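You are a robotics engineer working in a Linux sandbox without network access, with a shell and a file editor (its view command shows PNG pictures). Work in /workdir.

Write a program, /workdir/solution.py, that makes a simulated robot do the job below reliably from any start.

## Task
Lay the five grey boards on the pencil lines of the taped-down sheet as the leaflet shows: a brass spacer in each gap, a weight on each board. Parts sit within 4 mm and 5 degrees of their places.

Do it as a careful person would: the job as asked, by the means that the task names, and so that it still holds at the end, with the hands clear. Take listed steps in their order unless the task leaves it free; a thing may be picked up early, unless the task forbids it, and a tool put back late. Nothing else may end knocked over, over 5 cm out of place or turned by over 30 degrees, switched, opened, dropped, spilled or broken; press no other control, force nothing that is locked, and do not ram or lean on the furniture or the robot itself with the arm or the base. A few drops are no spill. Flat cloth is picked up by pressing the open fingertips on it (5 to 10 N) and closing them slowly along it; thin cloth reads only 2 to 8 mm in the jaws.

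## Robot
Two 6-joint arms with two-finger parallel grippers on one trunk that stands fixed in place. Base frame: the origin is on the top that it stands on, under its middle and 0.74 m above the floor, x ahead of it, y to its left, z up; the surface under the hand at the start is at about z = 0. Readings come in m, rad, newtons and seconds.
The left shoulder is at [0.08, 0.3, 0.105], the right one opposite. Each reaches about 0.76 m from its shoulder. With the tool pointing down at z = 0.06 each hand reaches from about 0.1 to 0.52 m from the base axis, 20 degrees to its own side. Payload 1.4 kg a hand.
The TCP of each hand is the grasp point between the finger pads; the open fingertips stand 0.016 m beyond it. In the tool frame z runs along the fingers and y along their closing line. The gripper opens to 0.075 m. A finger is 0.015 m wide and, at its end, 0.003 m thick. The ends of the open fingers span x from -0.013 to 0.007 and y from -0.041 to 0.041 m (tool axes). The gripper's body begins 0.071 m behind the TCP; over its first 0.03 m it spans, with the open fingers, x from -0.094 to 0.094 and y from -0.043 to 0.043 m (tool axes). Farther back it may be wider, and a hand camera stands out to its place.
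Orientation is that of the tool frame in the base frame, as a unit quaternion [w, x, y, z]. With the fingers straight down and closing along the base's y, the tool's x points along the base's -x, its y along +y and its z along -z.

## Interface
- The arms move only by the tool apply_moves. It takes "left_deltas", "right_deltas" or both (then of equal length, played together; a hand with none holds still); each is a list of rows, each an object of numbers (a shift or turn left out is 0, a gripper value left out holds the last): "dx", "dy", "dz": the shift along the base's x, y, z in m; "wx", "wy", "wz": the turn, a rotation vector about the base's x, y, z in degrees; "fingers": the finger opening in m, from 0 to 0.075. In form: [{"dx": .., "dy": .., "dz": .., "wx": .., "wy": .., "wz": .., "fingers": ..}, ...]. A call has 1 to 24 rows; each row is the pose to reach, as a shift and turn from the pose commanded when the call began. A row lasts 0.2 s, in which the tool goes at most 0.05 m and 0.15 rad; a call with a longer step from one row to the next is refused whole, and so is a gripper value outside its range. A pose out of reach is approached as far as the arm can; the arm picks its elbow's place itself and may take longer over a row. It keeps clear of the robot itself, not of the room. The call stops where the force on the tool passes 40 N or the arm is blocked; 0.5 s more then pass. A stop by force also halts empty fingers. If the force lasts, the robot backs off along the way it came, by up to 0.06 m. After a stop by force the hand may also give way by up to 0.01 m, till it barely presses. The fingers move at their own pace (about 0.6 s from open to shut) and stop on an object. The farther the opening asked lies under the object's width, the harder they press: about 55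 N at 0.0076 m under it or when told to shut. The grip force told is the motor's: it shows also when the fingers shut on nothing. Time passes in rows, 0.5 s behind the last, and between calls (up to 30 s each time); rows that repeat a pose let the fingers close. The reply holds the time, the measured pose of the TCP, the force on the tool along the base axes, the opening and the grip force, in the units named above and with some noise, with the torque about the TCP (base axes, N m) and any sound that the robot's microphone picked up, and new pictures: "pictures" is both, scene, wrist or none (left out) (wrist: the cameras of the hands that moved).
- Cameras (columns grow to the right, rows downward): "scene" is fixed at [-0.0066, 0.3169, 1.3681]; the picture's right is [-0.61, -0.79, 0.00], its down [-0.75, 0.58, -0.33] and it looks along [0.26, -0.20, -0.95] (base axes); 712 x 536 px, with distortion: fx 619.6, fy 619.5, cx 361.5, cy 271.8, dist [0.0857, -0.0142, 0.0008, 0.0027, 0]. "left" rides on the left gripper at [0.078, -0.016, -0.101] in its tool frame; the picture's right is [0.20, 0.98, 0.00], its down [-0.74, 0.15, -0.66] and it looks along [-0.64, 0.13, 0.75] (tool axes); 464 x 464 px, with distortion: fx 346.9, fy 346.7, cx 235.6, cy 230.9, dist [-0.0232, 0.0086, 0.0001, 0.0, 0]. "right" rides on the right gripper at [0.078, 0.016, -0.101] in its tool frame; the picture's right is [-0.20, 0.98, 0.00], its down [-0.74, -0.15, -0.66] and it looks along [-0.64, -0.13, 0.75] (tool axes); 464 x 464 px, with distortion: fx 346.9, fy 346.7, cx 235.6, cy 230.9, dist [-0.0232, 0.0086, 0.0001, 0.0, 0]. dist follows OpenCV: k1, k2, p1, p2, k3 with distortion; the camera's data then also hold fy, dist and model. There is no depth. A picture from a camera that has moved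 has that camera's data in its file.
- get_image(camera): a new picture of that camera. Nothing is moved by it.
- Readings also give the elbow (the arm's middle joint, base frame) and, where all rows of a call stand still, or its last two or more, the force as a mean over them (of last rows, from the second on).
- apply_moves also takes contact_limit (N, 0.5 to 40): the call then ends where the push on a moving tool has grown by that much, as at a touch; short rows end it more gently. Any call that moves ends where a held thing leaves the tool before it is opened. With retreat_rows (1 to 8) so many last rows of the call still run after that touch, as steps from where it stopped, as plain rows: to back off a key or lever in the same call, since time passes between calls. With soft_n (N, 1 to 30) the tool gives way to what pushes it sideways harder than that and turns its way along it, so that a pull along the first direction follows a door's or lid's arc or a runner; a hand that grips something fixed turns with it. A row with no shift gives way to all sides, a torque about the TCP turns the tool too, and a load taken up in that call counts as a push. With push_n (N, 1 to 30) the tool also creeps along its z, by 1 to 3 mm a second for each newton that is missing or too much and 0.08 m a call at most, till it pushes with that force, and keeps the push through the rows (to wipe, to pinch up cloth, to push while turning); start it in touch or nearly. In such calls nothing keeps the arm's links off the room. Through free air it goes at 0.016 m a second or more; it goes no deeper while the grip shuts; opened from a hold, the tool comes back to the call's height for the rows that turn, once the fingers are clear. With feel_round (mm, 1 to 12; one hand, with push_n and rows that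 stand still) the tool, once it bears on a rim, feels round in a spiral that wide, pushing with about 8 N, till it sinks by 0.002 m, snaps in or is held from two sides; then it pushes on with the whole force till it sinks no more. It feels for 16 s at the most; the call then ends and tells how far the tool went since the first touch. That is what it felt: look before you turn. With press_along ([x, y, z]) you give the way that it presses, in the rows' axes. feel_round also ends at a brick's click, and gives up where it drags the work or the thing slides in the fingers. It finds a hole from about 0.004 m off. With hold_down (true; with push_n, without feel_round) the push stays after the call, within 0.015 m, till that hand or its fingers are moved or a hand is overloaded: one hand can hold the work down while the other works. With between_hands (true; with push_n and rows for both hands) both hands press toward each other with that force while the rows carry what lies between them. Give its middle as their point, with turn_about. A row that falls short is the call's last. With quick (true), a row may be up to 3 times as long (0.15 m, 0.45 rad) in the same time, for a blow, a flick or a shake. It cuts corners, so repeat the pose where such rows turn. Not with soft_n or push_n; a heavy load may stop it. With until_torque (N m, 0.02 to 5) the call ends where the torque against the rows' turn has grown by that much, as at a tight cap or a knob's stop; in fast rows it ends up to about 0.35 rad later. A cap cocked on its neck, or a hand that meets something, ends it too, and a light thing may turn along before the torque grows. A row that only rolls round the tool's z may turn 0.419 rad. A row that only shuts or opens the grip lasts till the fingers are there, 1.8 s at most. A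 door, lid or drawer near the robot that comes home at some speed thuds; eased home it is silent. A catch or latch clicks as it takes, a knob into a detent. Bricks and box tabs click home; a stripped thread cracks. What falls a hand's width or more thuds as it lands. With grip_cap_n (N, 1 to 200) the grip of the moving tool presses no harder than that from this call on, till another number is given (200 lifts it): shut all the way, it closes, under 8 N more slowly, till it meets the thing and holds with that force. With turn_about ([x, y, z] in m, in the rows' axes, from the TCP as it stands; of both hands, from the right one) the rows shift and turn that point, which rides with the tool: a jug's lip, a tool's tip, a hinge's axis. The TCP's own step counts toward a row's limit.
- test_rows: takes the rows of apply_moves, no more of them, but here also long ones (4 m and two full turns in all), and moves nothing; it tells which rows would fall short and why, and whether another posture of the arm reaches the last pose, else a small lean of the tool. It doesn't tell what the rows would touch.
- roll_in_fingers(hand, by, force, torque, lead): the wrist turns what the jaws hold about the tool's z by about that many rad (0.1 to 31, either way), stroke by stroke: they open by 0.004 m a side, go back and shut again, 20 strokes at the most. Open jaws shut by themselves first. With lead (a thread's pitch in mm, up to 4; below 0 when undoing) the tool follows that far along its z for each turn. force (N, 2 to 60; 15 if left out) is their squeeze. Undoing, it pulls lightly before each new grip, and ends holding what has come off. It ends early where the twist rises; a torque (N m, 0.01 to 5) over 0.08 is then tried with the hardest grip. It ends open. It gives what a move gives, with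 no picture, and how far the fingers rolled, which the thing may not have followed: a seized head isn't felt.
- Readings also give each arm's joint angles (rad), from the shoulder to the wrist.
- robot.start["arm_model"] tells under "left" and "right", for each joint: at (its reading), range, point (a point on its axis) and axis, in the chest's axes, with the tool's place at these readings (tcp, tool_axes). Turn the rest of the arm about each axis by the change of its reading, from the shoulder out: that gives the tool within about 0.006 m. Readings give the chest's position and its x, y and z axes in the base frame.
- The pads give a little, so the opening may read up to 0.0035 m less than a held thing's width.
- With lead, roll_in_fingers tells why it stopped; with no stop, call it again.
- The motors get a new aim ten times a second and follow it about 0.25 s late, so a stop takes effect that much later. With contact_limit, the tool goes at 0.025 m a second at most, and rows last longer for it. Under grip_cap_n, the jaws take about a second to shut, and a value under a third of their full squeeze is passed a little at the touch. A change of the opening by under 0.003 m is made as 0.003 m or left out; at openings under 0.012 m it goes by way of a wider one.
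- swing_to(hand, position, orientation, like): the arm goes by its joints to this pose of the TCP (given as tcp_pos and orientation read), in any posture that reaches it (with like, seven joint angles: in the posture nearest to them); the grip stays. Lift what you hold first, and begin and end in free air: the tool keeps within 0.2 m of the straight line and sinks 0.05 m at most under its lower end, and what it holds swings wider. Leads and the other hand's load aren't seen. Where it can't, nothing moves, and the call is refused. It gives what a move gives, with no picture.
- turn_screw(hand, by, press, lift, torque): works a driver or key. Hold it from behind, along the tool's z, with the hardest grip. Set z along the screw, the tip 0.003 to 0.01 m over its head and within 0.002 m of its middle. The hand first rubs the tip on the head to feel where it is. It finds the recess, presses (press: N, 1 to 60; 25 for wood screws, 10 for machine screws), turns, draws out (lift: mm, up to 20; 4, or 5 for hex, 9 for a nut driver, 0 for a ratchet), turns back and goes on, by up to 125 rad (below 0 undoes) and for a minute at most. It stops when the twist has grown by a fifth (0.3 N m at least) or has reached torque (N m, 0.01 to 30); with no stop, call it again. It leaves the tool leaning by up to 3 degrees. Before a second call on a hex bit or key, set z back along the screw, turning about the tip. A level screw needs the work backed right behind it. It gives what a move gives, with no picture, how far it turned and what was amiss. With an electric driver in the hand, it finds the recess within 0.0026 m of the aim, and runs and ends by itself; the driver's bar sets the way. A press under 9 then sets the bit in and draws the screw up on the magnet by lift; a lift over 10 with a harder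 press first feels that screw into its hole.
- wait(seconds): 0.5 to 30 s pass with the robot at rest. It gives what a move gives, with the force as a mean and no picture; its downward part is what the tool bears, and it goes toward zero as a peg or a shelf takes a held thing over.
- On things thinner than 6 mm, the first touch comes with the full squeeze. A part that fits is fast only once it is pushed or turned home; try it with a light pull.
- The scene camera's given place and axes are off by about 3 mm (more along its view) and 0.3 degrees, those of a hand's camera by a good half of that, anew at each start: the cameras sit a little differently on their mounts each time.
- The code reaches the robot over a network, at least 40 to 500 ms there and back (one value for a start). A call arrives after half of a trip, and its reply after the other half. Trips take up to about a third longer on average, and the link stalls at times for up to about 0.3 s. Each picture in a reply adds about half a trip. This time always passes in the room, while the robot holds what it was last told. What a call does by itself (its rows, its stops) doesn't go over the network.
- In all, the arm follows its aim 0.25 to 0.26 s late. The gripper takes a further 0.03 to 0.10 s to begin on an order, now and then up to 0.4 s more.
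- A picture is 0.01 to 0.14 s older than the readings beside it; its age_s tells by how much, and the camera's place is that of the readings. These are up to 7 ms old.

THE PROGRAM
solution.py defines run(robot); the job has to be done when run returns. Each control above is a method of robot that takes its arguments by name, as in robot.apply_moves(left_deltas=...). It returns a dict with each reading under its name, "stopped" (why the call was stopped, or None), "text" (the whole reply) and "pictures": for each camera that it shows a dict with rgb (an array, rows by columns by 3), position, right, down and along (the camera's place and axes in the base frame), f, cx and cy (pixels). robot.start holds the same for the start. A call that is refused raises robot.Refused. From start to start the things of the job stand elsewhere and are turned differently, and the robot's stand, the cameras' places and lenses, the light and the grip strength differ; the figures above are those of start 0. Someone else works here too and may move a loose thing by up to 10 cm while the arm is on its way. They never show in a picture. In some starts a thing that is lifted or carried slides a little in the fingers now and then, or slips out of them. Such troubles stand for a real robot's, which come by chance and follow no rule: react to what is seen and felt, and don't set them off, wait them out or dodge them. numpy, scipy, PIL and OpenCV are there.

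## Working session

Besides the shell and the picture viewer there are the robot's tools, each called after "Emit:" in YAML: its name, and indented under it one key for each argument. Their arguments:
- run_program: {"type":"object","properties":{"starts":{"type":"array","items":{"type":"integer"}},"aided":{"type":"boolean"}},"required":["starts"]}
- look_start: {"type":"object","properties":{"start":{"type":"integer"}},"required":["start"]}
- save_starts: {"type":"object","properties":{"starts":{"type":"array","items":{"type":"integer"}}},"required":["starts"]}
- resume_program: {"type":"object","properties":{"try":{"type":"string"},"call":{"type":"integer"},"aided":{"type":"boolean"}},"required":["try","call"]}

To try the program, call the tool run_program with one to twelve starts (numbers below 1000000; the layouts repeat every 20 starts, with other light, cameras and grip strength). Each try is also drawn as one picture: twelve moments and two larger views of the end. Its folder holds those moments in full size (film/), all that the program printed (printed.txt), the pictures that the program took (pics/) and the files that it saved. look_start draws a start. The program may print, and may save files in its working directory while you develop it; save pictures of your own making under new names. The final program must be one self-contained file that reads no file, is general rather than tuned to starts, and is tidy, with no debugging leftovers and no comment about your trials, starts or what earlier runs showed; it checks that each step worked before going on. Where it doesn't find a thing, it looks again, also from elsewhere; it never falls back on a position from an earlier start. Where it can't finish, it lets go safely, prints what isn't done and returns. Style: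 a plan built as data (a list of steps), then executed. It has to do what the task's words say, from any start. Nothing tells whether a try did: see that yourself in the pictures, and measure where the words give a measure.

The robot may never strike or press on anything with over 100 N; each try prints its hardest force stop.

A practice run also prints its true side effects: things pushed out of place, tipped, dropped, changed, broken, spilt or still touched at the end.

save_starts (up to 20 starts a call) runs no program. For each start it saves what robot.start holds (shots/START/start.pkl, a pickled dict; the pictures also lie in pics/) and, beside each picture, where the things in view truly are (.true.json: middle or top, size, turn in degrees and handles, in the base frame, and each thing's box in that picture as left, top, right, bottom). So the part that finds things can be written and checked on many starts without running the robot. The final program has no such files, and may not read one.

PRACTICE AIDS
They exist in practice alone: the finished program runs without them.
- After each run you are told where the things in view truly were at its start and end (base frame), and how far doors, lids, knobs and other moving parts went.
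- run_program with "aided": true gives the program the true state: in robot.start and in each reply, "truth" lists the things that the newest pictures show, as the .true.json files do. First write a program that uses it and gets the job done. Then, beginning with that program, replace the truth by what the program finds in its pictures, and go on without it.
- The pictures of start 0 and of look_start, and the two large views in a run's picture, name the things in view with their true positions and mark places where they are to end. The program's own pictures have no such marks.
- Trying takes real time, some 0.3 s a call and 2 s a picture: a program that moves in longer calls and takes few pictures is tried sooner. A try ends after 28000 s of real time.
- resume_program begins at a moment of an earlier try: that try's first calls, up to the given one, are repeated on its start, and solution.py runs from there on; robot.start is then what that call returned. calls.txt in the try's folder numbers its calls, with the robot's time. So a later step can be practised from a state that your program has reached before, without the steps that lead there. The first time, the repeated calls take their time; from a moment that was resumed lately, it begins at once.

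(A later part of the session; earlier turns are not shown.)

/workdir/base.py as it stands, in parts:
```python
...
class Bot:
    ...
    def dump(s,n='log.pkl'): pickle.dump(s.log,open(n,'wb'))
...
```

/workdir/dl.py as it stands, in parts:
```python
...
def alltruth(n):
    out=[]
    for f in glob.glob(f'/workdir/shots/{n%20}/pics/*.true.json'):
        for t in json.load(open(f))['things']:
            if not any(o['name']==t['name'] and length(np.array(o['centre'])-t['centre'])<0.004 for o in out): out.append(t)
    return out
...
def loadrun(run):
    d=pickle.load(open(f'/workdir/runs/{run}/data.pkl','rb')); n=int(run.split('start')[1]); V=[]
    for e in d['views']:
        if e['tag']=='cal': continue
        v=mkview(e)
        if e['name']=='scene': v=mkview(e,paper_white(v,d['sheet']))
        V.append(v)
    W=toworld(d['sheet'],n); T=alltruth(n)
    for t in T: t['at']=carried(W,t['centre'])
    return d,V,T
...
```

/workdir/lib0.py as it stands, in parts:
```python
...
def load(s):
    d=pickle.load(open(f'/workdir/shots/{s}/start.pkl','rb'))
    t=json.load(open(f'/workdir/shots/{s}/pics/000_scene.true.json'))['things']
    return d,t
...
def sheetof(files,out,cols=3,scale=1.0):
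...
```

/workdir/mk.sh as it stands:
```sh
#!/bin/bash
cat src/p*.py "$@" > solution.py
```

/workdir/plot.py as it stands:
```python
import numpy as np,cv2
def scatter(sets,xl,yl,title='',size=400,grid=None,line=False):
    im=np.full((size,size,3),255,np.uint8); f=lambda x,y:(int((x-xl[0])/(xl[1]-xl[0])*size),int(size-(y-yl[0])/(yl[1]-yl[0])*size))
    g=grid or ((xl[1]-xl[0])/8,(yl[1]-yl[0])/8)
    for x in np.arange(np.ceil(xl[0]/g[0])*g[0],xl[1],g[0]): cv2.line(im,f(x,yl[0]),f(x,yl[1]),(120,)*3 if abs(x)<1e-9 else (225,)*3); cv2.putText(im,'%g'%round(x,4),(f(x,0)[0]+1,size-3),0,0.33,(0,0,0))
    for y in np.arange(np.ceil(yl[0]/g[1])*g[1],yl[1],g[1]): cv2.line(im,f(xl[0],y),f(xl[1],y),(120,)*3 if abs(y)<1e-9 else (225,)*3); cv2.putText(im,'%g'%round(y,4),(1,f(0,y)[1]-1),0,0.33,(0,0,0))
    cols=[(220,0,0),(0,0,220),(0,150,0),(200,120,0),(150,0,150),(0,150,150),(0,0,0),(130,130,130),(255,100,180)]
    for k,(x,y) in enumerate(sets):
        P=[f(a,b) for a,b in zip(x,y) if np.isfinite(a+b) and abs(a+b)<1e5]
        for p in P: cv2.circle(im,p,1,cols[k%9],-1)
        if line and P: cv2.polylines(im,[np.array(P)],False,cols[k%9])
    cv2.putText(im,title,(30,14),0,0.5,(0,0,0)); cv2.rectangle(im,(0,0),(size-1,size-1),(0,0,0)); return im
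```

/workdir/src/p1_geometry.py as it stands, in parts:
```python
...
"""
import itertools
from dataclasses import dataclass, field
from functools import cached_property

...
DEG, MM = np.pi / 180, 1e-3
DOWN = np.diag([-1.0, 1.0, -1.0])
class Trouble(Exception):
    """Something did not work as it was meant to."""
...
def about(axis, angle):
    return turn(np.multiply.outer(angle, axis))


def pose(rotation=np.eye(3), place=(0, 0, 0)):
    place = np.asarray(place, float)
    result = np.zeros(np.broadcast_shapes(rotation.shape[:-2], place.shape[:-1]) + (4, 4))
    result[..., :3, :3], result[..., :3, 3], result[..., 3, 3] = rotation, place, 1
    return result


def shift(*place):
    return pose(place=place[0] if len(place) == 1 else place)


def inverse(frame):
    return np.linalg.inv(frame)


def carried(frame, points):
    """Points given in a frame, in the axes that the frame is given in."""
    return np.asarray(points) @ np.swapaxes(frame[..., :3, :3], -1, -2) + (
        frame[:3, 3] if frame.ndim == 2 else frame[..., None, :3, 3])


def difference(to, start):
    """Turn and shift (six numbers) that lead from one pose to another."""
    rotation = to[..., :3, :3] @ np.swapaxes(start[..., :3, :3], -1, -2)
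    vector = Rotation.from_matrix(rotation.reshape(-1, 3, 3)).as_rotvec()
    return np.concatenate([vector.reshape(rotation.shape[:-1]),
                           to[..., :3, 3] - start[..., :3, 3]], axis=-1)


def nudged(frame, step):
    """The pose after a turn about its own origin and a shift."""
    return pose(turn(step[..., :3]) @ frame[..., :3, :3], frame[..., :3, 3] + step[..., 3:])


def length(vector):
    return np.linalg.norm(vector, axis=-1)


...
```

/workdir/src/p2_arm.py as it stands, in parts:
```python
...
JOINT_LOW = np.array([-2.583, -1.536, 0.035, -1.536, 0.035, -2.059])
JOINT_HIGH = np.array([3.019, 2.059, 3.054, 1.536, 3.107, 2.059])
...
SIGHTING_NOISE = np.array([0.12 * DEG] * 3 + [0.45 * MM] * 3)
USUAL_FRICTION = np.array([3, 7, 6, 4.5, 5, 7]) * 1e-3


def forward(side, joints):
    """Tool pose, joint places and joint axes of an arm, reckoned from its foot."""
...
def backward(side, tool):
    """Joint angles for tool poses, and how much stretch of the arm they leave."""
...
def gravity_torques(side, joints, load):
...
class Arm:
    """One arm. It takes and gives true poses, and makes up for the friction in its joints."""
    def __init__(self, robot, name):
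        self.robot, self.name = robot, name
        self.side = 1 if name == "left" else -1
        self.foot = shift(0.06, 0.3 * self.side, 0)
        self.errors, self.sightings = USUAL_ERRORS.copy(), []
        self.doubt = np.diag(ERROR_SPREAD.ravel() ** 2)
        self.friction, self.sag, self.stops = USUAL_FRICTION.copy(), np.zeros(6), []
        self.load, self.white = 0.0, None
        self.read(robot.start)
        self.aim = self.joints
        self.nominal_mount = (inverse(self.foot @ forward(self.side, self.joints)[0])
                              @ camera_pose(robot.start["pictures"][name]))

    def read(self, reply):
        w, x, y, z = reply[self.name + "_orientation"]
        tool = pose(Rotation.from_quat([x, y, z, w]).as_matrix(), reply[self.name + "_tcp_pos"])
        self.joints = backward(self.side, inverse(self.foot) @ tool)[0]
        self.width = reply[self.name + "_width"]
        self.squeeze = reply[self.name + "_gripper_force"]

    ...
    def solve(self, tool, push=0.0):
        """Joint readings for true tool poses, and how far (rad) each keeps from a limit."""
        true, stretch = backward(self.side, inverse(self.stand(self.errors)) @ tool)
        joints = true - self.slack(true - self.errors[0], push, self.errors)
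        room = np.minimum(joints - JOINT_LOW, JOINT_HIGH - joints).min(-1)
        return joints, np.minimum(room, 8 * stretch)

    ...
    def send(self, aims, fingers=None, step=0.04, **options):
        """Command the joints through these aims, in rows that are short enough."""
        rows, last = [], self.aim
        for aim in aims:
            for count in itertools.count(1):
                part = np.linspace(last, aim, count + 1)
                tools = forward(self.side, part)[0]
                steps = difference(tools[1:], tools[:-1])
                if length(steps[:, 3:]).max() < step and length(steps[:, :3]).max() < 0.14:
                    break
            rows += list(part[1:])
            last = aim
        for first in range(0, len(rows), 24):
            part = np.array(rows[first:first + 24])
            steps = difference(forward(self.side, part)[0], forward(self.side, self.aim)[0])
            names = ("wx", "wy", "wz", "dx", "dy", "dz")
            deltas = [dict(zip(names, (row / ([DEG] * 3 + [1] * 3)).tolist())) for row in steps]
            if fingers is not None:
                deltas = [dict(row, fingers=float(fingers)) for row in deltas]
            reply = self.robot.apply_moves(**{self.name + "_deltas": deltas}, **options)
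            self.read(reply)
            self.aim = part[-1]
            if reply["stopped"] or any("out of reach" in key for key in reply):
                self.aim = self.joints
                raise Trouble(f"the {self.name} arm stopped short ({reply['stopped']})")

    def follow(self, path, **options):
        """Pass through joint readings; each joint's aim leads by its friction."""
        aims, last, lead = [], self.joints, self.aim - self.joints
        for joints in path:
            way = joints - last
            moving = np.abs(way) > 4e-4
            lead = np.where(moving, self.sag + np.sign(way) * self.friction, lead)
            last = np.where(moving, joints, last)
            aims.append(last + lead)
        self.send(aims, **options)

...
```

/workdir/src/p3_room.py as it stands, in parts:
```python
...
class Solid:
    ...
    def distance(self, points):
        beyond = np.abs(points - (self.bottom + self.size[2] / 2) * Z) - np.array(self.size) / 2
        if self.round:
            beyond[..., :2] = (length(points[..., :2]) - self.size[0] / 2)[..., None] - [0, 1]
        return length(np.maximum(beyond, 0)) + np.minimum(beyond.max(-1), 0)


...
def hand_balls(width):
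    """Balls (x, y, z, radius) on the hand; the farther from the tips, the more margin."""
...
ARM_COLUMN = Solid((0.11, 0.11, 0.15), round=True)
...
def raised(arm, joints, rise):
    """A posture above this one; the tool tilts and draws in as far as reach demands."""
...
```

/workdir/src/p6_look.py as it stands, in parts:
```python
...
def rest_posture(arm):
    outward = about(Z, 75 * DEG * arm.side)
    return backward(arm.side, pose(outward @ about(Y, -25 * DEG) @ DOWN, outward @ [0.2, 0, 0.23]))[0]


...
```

View /workdir/v/s.png

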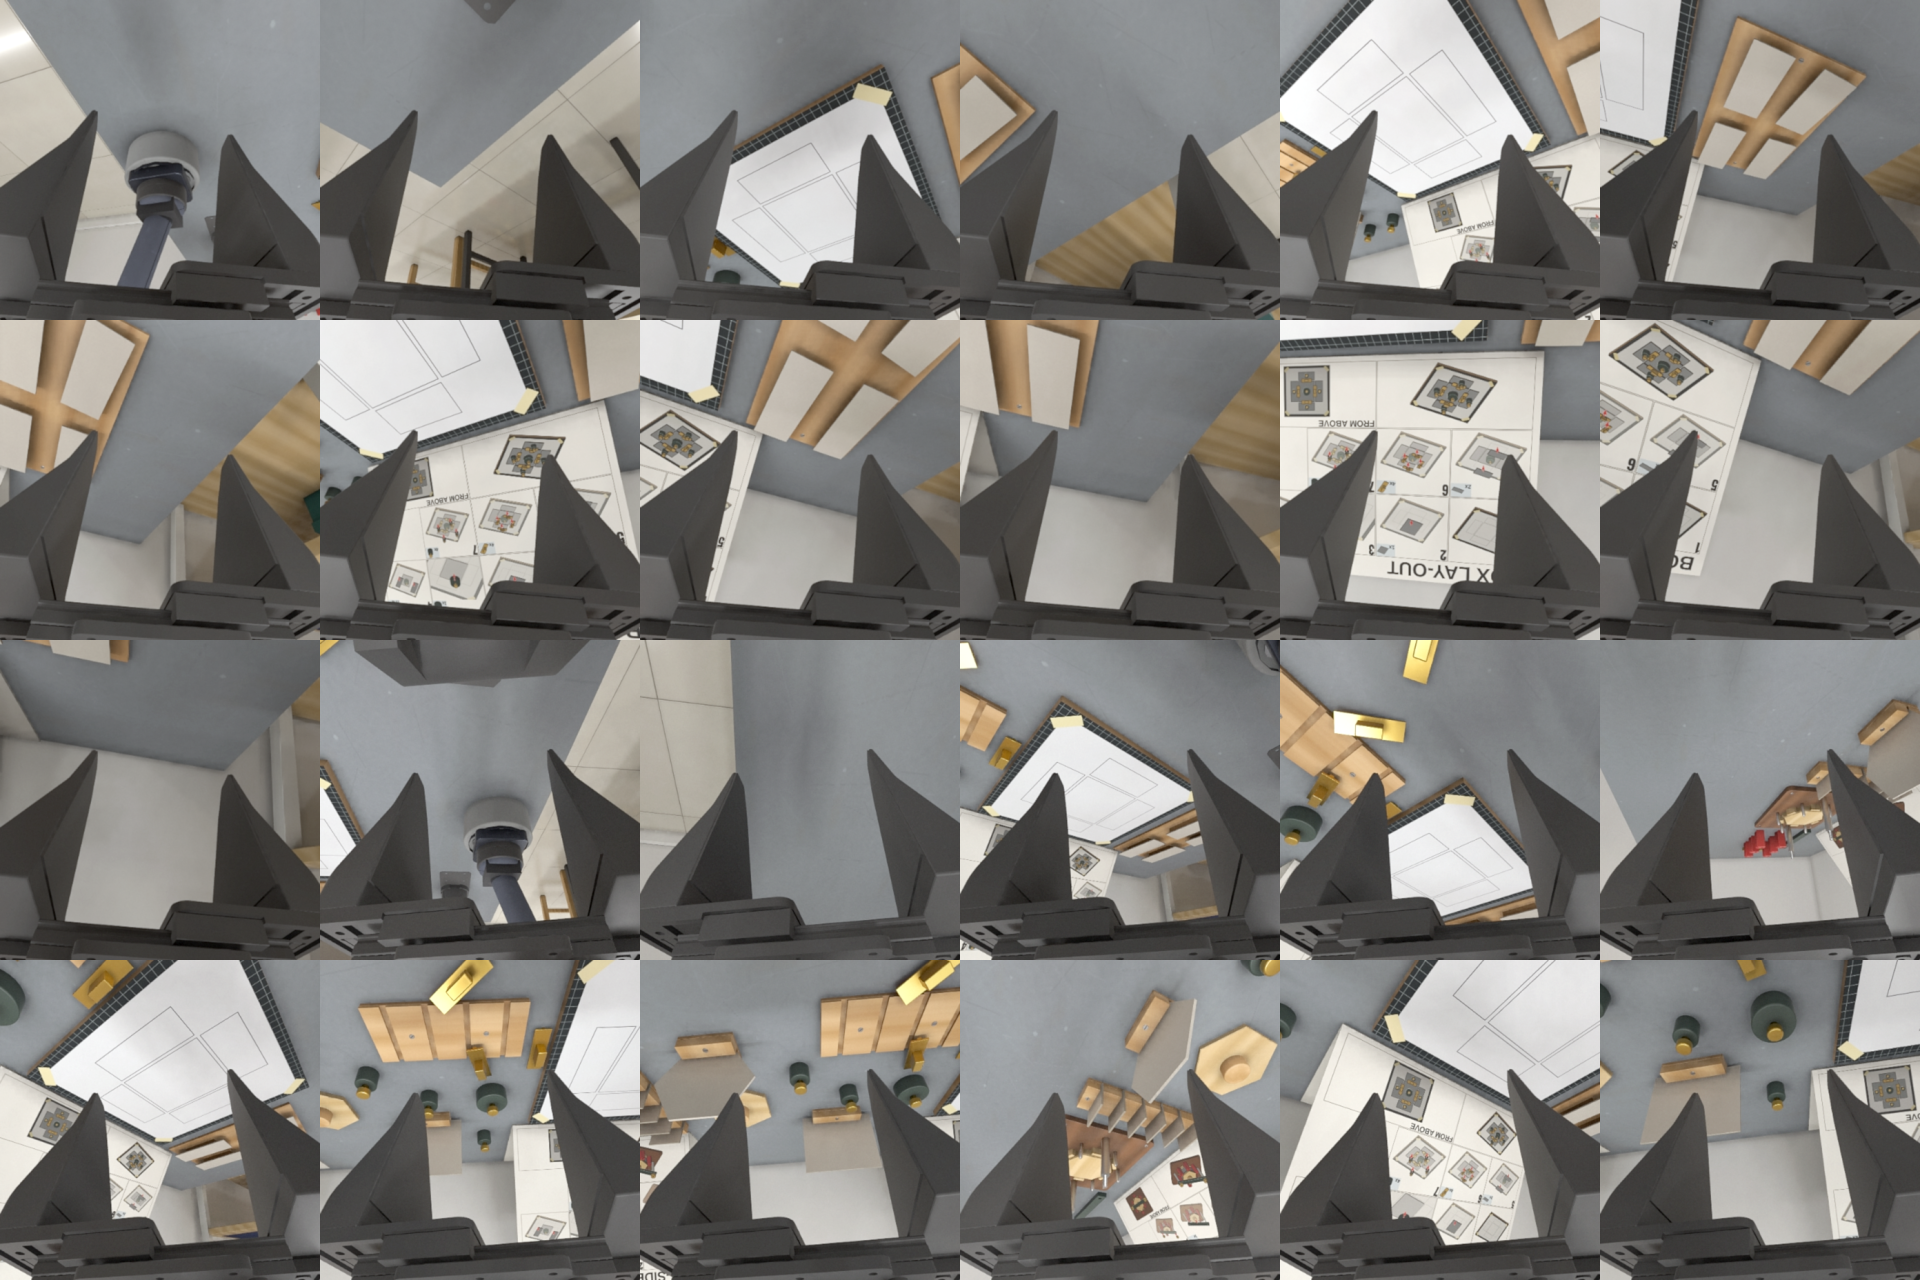

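```bash
cd /workdir && cat > t8.py <<'EOF'
from dl import *
for n in range(20):
    t=[x for x in alltruth(n) if x['name']=='grey floor board']
    print(n,(np.array(t[0]['centre'][:2])+[-0.14,0.36]).round(3).tolist() if t else None,end='; ')
EOF
python3 t8.py
cat > dev_e7.py <<'EOF'
import pickle
def run(robot):
    arms=[Arm(robot,n) for n in('left','right')]; data=dict(rep=[],tests=[])
    try:
        for arm in arms: arm.follow([raised(arm,arm.joints,0.03),raised(arm,arm.joints,0.11),rest_posture(arm)])
        arm=arms[0]; rng=np.random.default_rng(0); static=USUAL_FRICTION
        arm.friction=0.5*static
        def tool(r,az,z,t,roll,side=0): return pose(about(Z,az)@about(Y,-t)@about(X,side)@about(Z,roll)@DOWN,arm.foot[:3,3]+about(Z,az)@[r,0,z])
        arm.follow([arm.solve(tool(0.28,-1.1,0.2,0.1,0))[0]])
        for r,t,roll in ((0.27,0,0.6),(0.42,0.25,-0.5)):
            T=tool(r,-1.15,0.09,t,roll); way=np.array([1,1,1,-1,1,1.]); goal=arm.solve(T)[0]
            arm.follow([arm.solve(shift(0,0,0.02)@T)[0]])
            for mode in range(8):
                rec=[]
                for it in range(7):
                    g=goal+rng.normal(0,0.002,6); b=g+way*static*0.5
                    a=g-way*static*[2.5,6,6,6,0,0,3.5,10][mode]
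                    if mode in(0,1): aims=[a,a,b,b]
                    if mode==2: aims=[a,a]+list(np.linspace(a,b,4)[1:])+[b]
                    if mode==3: aims=[a,a]+list(np.linspace(a,b,10)[1:])+[b]
                    if mode==4: aims=[g+way*static*s*(-1)**i for i,s in enumerate(np.linspace(2.2,0.5,14))]+[g]
                    if mode==5: aims=[g+way*static*s*(-1)**(i//2) for i,s in enumerate(np.linspace(1.8,0.5,20))]+[g]
                    if mode==6: aims=[a,a,a]+list(np.linspace(a,b,3)[1:])+[b]
                    if mode==7: aims=[a,a]+list(np.linspace(a,b,6)[1:])+[b]
                    arm.send(aims); rec.append((g,arm.joints))
                data['rep'].append((r,mode,rec))
        arm.follow([arm.solve(tool(0.28,-0.9,0.14,0.1,0))[0]])
        while len(data['tests'])<250:
            T=tool(rng.uniform(0.07,0.24),-0.9,rng.uniform(0.03,0.14),rng.uniform(-35,45)*DEG,rng.uniform(-1.9,1.9),rng.uniform(-.3,.3))
            q,room=backward(1,inverse(arm.foot)@T)
            if min((q-JOINT_LOW).min(),(JOINT_HIGH-q).min())<0.03: continue
            path=np.linspace(arm.aim,q,4)[1:]
            st=difference(forward(1,path)[0],forward(1,arm.aim)[0])
            rows=[dict(zip(("wx","wy","wz","dx","dy","dz"),(s/([DEG]*3+[1]*3)).tolist())) for s in st]
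            r=robot.test_rows(left_deltas=rows)
            data['tests'].append((q,r))
    finally:
        pickle.dump(data,open('data.pkl','wb'))
EOF
./mk.sh dev_e7.py
```

```text
0 [0.375, 0.06]; 1 [0.375, 0.16]; 2 [0.375, 0.16]; 3 [0.375, 0.16]; 4 [0.325, 0.01]; 5 [0.375, 0.26]; 6 [0.225, 0.16]; 7 [0.325, 0.21]; 8 [0.375, 0.06]; 9 [0.375, 0.06]; 10 [0.375, 0.01]; 11 [0.375, 0.26]; 12 [0.375, 0.06]; 13 [0.375, 0.26]; 14 [0.375, 0.16]; 15 [0.375, 0.06]; 16 [0.278, 0.11]; 17 [0.275, 0.21]; 18 [0.325, 0.06]; 19 [0.375, 0.26]; 
```

Emit:
run_program:
  starts: [5,11]
  aided: true

```text
start 5: the program ran to its end; ended at 428 s after 368 calls; force stops 0; side effects: none; picture: runs/009_start5/film.png
truly, at the start (base frame, m): grey floor board middle [0.515, -0.1, 0.061], turned 0.0 degrees; long wall board middle [0.469, 0.592, 0.021], turned -86.0 degrees; long wall board middle [0.472, 0.498, 0.021], turned -89.0 degrees; short wall board middle [0.324, 0.586, 0.021], turned -89.0 degrees; short wall board middle [0.332, 0.495, 0.021], turned -92.0 degrees; brass spacer middle [0.661, 0.024, 0.012], turned -96.0 degrees; brass spacer middle [0.155, -0.17, 0.012], turned -157.0 degrees; brass spacer middle [0.64, -0.135, 0.012], turned -9.0 degrees; brass spacer middle [0.411, 0.017, 0.012], turned 88.0 degrees; large iron weight middle [0.501, 0.053, 0.022], turned -92.0 degrees; small iron weight middle [0.397, -0.131, 0.022], turned 11.0 degrees; small iron weight middle [0.403, -0.056, 0.022], turned 72.0 degrees; small iron weight middle [0.114, 0.004, 0.022], turned 17.0 degrees; small iron weight middle [0.45, -0.189, 0.022], turned -170.0 degrees; six-sided bottom board middle [0.33, -0.275, 0.059], turned -180.0 degrees; pressing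 pad middle [0.465, -0.275, 0.015], turned -90.0 degrees
truly, at the end (base frame, m): grey floor board middle [0.515, -0.1, 0.061], turned 0.0 degrees; long wall board middle [0.469, 0.592, 0.021], turned -86.0 degrees; long wall board middle [0.472, 0.498, 0.021], turned -89.0 degrees; short wall board middle [0.324, 0.586, 0.021], turned -89.0 degrees; short wall board middle [0.332, 0.495, 0.021], turned -92.0 degrees; brass spacer middle [0.661, 0.024, 0.012], turned -96.0 degrees; brass spacer middle [0.155, -0.17, 0.012], turned -157.0 degrees; brass spacer middle [0.64, -0.135, 0.012], turned -9.0 degrees; brass spacer middle [0.411, 0.017, 0.012], turned 88.0 degrees; large iron weight middle [0.501, 0.053, 0.022], turned -92.0 degrees; small iron weight middle [0.397, -0.131, 0.022], turned 11.0 degrees; small iron weight middle [0.114, 0.004, 0.022], turned 17.0 degrees; small iron weight middle [0.45, -0.189, 0.022], turned -170.0 degrees; small wall board middle [0.31, -0.415, 0.029], turned -90.0 degrees; small wall board middle [0.346, -0.415, 0.029], turned -90.0 degrees; small wall board middle [0.382, -0.415, 0.029], turned -90.0 degrees

start 11: the program ran to its end; ended at 348 s after 368 calls; force stops 0; side effects: none; picture: runs/009_start11/film.png
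truly, at the start (base frame, m): grey floor board middle [0.515, -0.1, 0.061], turned 0.0 degrees; long wall board middle [0.476, 0.593, 0.021], turned -91.0 degrees; long wall board middle [0.472, 0.5, 0.021], turned -92.0 degrees; short wall board middle [0.318, 0.585, 0.021], turned -83.0 degrees; short wall board middle [0.312, 0.491, 0.021], turned -90.0 degrees; brass spacer middle [0.337, -0.015, 0.021], turned 35.0 degrees; brass spacer middle [0.179, -0.152, 0.012], turned -105.0 degrees; brass spacer middle [0.439, -0.114, 0.012], turned -178.0 degrees; brass spacer middle [0.401, -0.183, 0.012], turned -90.0 degrees; large iron weight middle [0.426, -0.01, 0.022], turned 66.0 degrees; small iron weight middle [0.234, -0.05, 0.022], turned -173.0 degrees; small iron weight middle [0.433, 0.071, 0.022], turned -10.0 degrees; small iron weight middle [0.649, -0.028, 0.022], turned 133.0 degrees; small iron weight middle [0.537, 0.014, 0.022], turned -41.0 degrees; six-sided bottom board middle [0.33, -0.275, 0.059], turned -180.0 degrees; pressing pad middle [0.465, -0.275, 0.015], turned -90.0 degrees
truly, at the end (base frame, m): grey floor board middle [0.515, -0.1, 0.061], turned 0.0 degrees; long wall board middle [0.476, 0.593, 0.021], turned -91.0 degrees; long wall board middle [0.472, 0.5, 0.021], turned -92.0 degrees; short wall board middle [0.318, 0.585, 0.021], turned -83.0 degrees; short wall board middle [0.312, 0.491, 0.021], turned -90.0 degrees; brass spacer middle [0.337, -0.015, 0.021], turned 35.0 degrees; brass spacer middle [0.179, -0.152, 0.012], turned -105.0 degrees; brass spacer middle [0.439, -0.114, 0.012], turned -178.0 degrees; brass spacer middle [0.401, -0.183, 0.012], turned -90.0 degrees; large iron weight middle [0.426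, -0.01, 0.022], turned 66.0 degrees; small iron weight middle [0.433, 0.071, 0.022], turned -10.0 degrees; small iron weight middle [0.649, -0.028, 0.022], turned 133.0 degrees; small iron weight middle [0.537, 0.014, 0.022], turned -41.0 degrees; small wall board middle [0.31, -0.415, 0.029], turned -90.0 degrees; small wall board middle [0.346, -0.415, 0.029], turned -90.0 degrees; small wall board middle [0.382, -0.415, 0.029], turned -90.0 degrees
```

```bash
cd /workdir && cat > t9.py <<'EOF'
from dl import *
import collections,re
for run in ('009_start5','009_start11'):
    d=pickle.load(open(f'runs/{run}/data.pkl','rb'))
    for r,mode,rec in d['rep']:
        g,j=(np.array(c) for c in zip(*rec)); e=difference(forward(1,j)[0],forward(1,g)[0])[:,3:]@about(Z,-1.15)*1e3
        print(r,mode,'bias',e.mean(0).round(1),'sd',e.std(0,ddof=1).round(2),'jb',((j-g).mean(0)*1e3).round(1),'js',((j-g).std(0)*1e3).round(1))
c=collections.Counter(re.sub(r'[-\d.]+','#',r['text']) for q,r in d['tests'])
for k,v in c.most_common(8): print(v,k[:400])
print(d['tests'][0][1].keys())
EOF
python3 t9.py
```

```text
0.27 0 bias [-0.2  0.6  0.3] sd [0.22 0.56 0.84] jb [-1.8 -5.4  4.2 -4.  -0.1 -3.1] js [1.7 2.3 3.1 3.4 1.1 3.5]
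0.27 1 bias [-0.7  0.9 -0.1] sd [0.37 1.16 0.74] jb [-3.7 -5.   5.9 -3.9 -1.1 -2.8] js [3.5 1.7 4.2 4.2 2.4 3.6]
0.27 2 bias [-0.3  0.8  0.7] sd [0.51 0.79 0.61] jb [-4.2 -2.7  0.3  0.9 -2.4 -1.6] js [2.9 2.4 3.2 2.7 1.4 4.3]
0.27 3 bias [-0.3  0.   0.1] sd [0.39 0.46 0.88] jb [-1.5 -1.8  1.7 -0.6 -2.5 -2.3] js [1.7 3.1 2.4 1.6 1.7 1.7]
0.27 4 bias [-0.4  0.   0.7] sd [0.46 0.37 0.49] jb [ 0.2 -1.6 -0.8  2.7  0.8 -0. ] js [1.1 1.3 1.4 1.3 1.2 1.7]
0.27 5 bias [-0.7 -0.  -0.2] sd [0.51 0.43 0.43] jb [-0.3  0.3  1.   1.7 -0.4 -0.1] js [2.  1.6 1.9 1.8 1.5 1.7]
0.27 6 bias [-0.5 -0.2  0.5] sd [0.48 0.5  0.48] jb [-0.2 -3.1  1.4  0.5 -1.2 -0.7] js [1.7 1.6 3.2 2.1 0.7 1.3]
0.27 7 bias [-0.1 -0.1  0.8] sd [0.39 0.6  0.53] jb [ 0.4 -1.7 -1.5  1.9 -0.6 -1.4] js [2.5 1.5 1.5 2.2 1.9 2.5]
0.42 0 bias [-0.3 -0.3  1.6] sd [0.49 0.47 0.88] jb [ 1.  -6.2  3.5 -1.9  0.7  0.1] js [1.4 1.9 4.  3.1 2.  1.5]
0.42 1 bias [-0.2  1.2  2.6] sd [0.93 0.53 1.14] jb [-3.2 -8.2  2.8 -1.8 -0.7 -0.4] js [1.5 4.1 6.5 4.1 4.4 2.9]
0.42 2 bias [0.  0.  1.3] sd [0.8  0.48 0.73] jb [-0.1 -2.8 -0.8  0.9 -0.  -0. ] js [1.1 3.7 5.7 3.  1.8 2.1]
0.42 3 bias [-0.   0.5 -0.2] sd [0.75 0.75 0.92] jb [-1.1 -0.5  1.5 -1.5  0.3  0.9] js [1.9 3.9 5.7 3.2 2.3 2.8]
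0.42 4 bias [-0.1 -0.3  0.1] sd [0.51 0.28 0.79] jb [ 1.   0.5 -1.4  1.6  0.6  0.2] js [0.9 1.7 2.4 2.5 0.6 1.6]
0.42 5 bias [-0.4 -0.2 -0.8] sd [0.59 0.39 0.7 ] jb [0.8 1.1 1.4 0.  0.8 0.7] js [1.1 1.2 3.2 1.8 2.1 1.3]
0.42 6 bias [0.2 0.1 1.9] sd [0.73 0.62 0.96] jb [-0.1 -6.   2.4 -2.9  0.5 -0.4] js [1.6 3.9 6.2 4.7 2.7 3.2]
0.42 7 bias [0.2 0.1 1.9] sd [0.48 0.44 0.27] jb [-0.9 -2.8 -3.2  2.5 -1.3 -0.4] js [1.1 4.5 7.  5.6 1.5 1.6]
0.27 0 bias [-0.  -0.   0.1] sd [0.65 0.41 0.48] jb [ 0.2 -3.1  2.7 -2.8  0.4  0.7] js [1.6 4.2 4.6 3.4 1.6 1.5]
0.27 1 bias [0.4 0.6 0.4] sd [0.53 0.78 0.7 ] jb [-2.8 -0.7 -0.9 -0.6 -1.  -0.7] js [2.5 2.  4.  2.6 2.4 2.8]
0.27 2 bias [-0.1  0.3  0.7] sd [0.49 0.51 0.48] jb [-1.  -2.5 -0.3  0.8 -0.3 -1.8] js [2.1 1.7 2.7 2.1 2.3 1.9]
0.27 3 bias [-0.3  0.4 -0. ] sd [0.43 0.41 0.26] jb [-2.  -2.8  3.1 -2.4 -1.1 -2.7] js [1.5 2.5 2.6 2.8 2.5 2.2]
0.27 4 bias [-0.6 -0.   0.6] sd [0.39 0.37 0.57] jb [ 0.4 -1.5 -0.6  3.1  0.8  0.4] js [1.  1.4 1.9 1.9 1.6 1.3]
0.27 5 bias [-0.6 -0.2 -0. ] sd [0.38 0.22 0.46] jb [ 1.   0.7 -0.2  2.7  0.6  0.3] js [0.9 0.8 1.4 2.5 1.4 1.6]
0.27 6 bias [ 0.5 -0.3  1.4] sd [0.62 0.29 0.75] jb [ 0.8 -2.5 -3.2  1.9  0.   1.8] js [1.5 2.8 4.3 3.9 2.3 1.8]
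0.27 7 bias [-0.2  0.2  0.3] sd [0.49 0.66 0.95] jb [-1.2 -1.7  0.6  0.2 -1.  -0.1] js [2.2 2.8 2.7 2.3 1.9 3.5]
0.42 0 bias [0.1 0.1 1.3] sd [0.46 0.43 1.36] jb [-0.3 -3.1 -0.3  0.1 -0.4 -0.3] js [0.9 5.1 5.3 5.1 1.6 2. ]
0.42 1 bias [0.6 1.  2.6] sd [0.95 1.01 0.55] jb [-3.  -5.3 -1.8 -0.3 -2.2 -2.6] js [2.6 2.7 3.4 4.7 1.9 2.8]
0.42 2 bias [0.3 0.1 0.7] sd [0.32 0.64 0.98] jb [-0.2 -1.1 -0.9 -0.   0.  -2.1] js [1.4 3.5 3.1 2.8 1.8 2.1]
0.42 3 bias [ 0.3 -0.3  1.3] sd [0.34 0.46 0.34] jb [ 0.  -2.8 -0.5 -0.5 -1.5 -0.6] js [1.1 2.3 3.  1.9 1.7 3. ]
0.42 4 bias [ 0.  -0.4  0.6] sd [0.56 0.38 0.76] jb [ 0.9  0.8 -3.7  3.6 -0.3 -0.2] js [0.6 1.1 3.6 2.9 0.9 2.4]
0.42 5 bias [ 0.1 -0.2 -0.3] sd [0.36 0.72 1.  ] jb [-0.2  1.6 -1.3  1.  -1.7 -1.1] js [1.7 0.8 4.1 3.6 1.3 1.9]
0.42 6 bias [ 0.2 -0.2  1.7] sd [0.58 0.35 0.86] jb [-0.5 -5.7  2.2 -2.9 -2.5 -1. ] js [1.  2.6 4.6 2.9 2.  2.2]
0.42 7 bias [0.2 0.3 1.7] sd [0.41 0.55 0.74] jb [-0.9 -3.3 -1.4  0.8 -0.7 -1.3] js [1.3 1.9 2.3 2.  1.1 1.9]
166 every row is in reach
40 left hand would fall short: row # (row #: the arm would meet the robot's body; short by # m and # rad; no clear posture reaches the last pose from here)
39 left hand would fall short: row # (row #: the arm would meet the robot's body; short by # m and # rad; no clear posture reaches the last pose from here; it does with the tool turned by [#, #, #] rad about the base axes)
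5 left hand would fall short: row #, # (row #: the arm would meet the robot's body; short by # m and # rad; no clear posture reaches the last pose from here)
dict_keys(['stopped', 'text', 'left hand would fall short', 'truth', 'pictures'])
```

```bash
cd /workdir && cat > t9.py <<'EOF'
from dl import *
d=pickle.load(open(f'runs/009_start5/data.pkl','rb'))
q=np.array([t[0] for t in d['tests']]); bad=np.array(['short' in t[1]['text'] for t in d['tests']])
print([t[1] for t in d['tests'] if 'short' in t[1]['text']][0]['left hand would fall short'])
tool,places,_=forward(1,q); B=hand_balls(0.075); P=carried(tool,B[:,:3])
def seg(P,a,b):
    ab=(b-a)[:,None]; t=np.clip(((P-a[:,None])*ab).sum(-1)/(ab*ab).sum(-1),0,1); return length(P-a[:,None]-t[...,None]*ab)
col=(ARM_COLUMN.distance(P)-B[:,3]).min(1); up=(seg(P,places[:,1],places[:,2])-B[:,3]).min(1)
fore=(seg(P,places[:,2],places[:,3])-B[:,3]).min(1)
wr=length(places[:,4,:2])
ims=[scatter([(col[bad],up[bad]),(col[~bad],up[~bad])],(-.05,.2),(0,.25),'col/upper',500),
 scatter([(col[bad],q[bad,2]),(col[~bad],q[~bad,2])],(-.05,.2),(0,1.2),'col/elbow',500),
 scatter([(q[bad,3],q[bad,2]),(q[~bad,3],q[~bad,2])],(-1.6,1.6),(0,1.2),'q4/elbow',500)]
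sheetof(ims,'v/s.png',3)
EOF
python3 t9.py
```

```text
row 3 (row 3: the arm would meet the robot's body; short by 0.033 m and 0.209 rad; no clear posture reaches the last pose from here)
```

View /workdir/v/s.png

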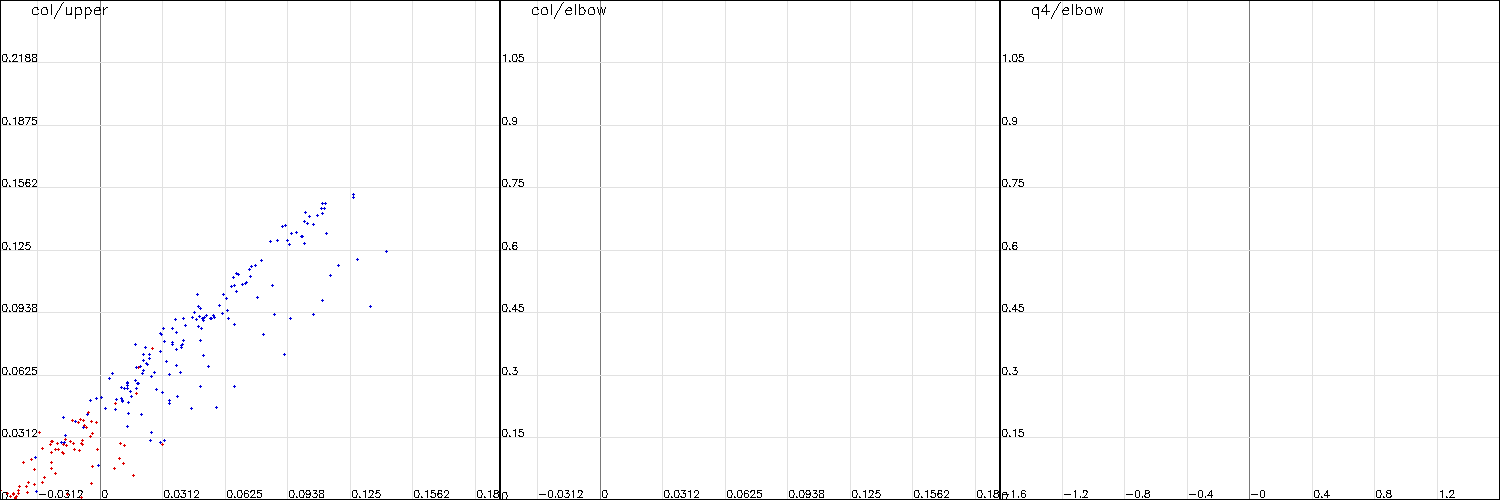

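```bash
cd /workdir && cp -r src old/src_v1 && python3 - <<'EOF'
import re
s=open('src/p1_geometry.py').read()
s=s.replace("import itertools\nfrom dataclasses import dataclass, field\n","import copy\nimport itertools\nfrom dataclasses import dataclass\n")
s=s.replace('''def length(vector):''','''def turned(frame, pivot, rotation):
    """The pose after a turn about a point."""
    return shift(pivot) @ pose(rotation) @ shift(-pivot) @ frame


def length(vector):''')
open('src/p1_geometry.py','w').write(s)

s=open('src/p2_arm.py').read()
s=s.replace("USUAL_FRICTION = np.array([3, 7, 6, 4.5, 5, 7]) * 1e-3\n",
'''# How far (rad) a joint's aim leads before the joint breaks loose, and its N m per rad.
STICTION = np.array([3, 7, 6, 4.5, 5, 7]) * 1e-3
STIFFNESS = np.array([80, 80, 80, 40, 10, 10])
''')
s=s.replace('''        self.friction, self.sag, self.stops = USUAL_FRICTION.copy(), np.zeros(6), []
        self.load, self.white = 0.0, None
''','''        self.load, self.trim, self.white = 0.0, np.zeros(6), None
''')
i=s.index("    def follow(self, path")
s=s[:i]+'''    def sag(self, joints):
        """How far the joints' aims have to lead to bear the load."""
        torques = gravity_torques(self.side, joints, 0) - gravity_torques(self.side, joints, self.load)
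        return torques / STIFFNESS + self.trim

    def follow(self, path, **options):
        """Pass through joint readings; each joint's aim leads by its friction."""
        path = np.array(path)
        leads = STICTION / 2 * np.tanh(np.diff(path, axis=0, prepend=[self.joints]) / 2e-3)
        self.send(path + leads + self.sag(path), **options)

    def postures(self, tools):
        joints, room = self.solve(np.asarray(tools))
        if room.min() < 0.005:
            raise Trouble(f"the {self.name} arm cannot reach there")
        return joints

    def glide(self, tool, step=0.012, **options):
        """Move the tool in a straight line."""
        self.follow(self.postures(line(self.tool, tool, step)), **options)

    def ease(self, tools, shake=1.8, rest=8, **options):
        """Move through poses while a fading shake keeps the joints from sticking."""
        path = self.postures([*tools, *[tools[-1]] * rest])
        rows = np.arange(len(path))
        sizes = np.interp(rows, [len(path) - rest - 2, len(path) - 2, len(path) - 1], [shake, 0.5, 0])
        shakes = np.outer(sizes * (-1) ** rows, STICTION * [1, 1, 1, -1, 1, 1])
        self.send(path + shakes + self.sag(path), **options)

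    def settle(self, tool, within=1.5 * MM, **options):
        """Come to rest at a pose in free air, and learn what the aims need for that."""
        for _ in range(4):
            self.ease(line(self.tool, tool, 0.008), **options)
            miss = length(difference(tool, self.tool)[3:])
            if miss < 0.012:
                self.trim = np.clip(self.trim + 0.6 * (self.postures(tool) - self.joints), -0.03, 0.03)
            if miss < within:
                break
        if miss > within + 3 * MM:
            raise Trouble(f"the {self.name} hand is held up by something")

    def grip(self, fingers, **options):
        self.send([self.aim] * 2, fingers=fingers, **options)

    def relax(self):
        """Stop pressing on whatever the tool touches."""
        self.send([self.joints + self.trim])


'''
s=s.replace('''                raise Trouble(f"the {self.name} arm stopped short ({reply['stopped']})")''','''                raise Trouble(f"the {self.name} arm stopped short ({reply['stopped']})")''')
open('src/p2_arm.py','w').write(s)
s=open('src/p1_geometry.py').read()
s=s.replace('''def turned(frame''','''def line(start, end, step):
    """Poses that lead straight from one to another, at most a step apart."""
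    way = difference(end, start)
    count = int(max(length(way[3:]) / step, length(way[:3]) / (5 * step))) + 1
    return nudged(start, np.outer(np.arange(1, count + 1) / count, way))


def turned(frame''')
open('src/p1_geometry.py','w').write(s)
EOF
grep -n "out of reach" -r old/*.py runs/*/printed.txt | head -5; cat runs/007_start17/printed.txt | tail -5; cat runs/007_start6/printed.txt | tail -5
```

```text
    self.send(aims, **options)
    ~~~~~~~~~^^^^^^^^^^^^^^^^^
  File "solution.py", line 267, in send
    raise Trouble(f"the {self.name} arm stopped short ({reply['stopped']})")
<run_path>.Trouble: the left arm stopped short (None)
    self.send(aims, **options)
    ~~~~~~~~~^^^^^^^^^^^^^^^^^
  File "solution.py", line 267, in send
    raise Trouble(f"the {self.name} arm stopped short ({reply['stopped']})")
<run_path>.Trouble: the left arm stopped short (None)
```

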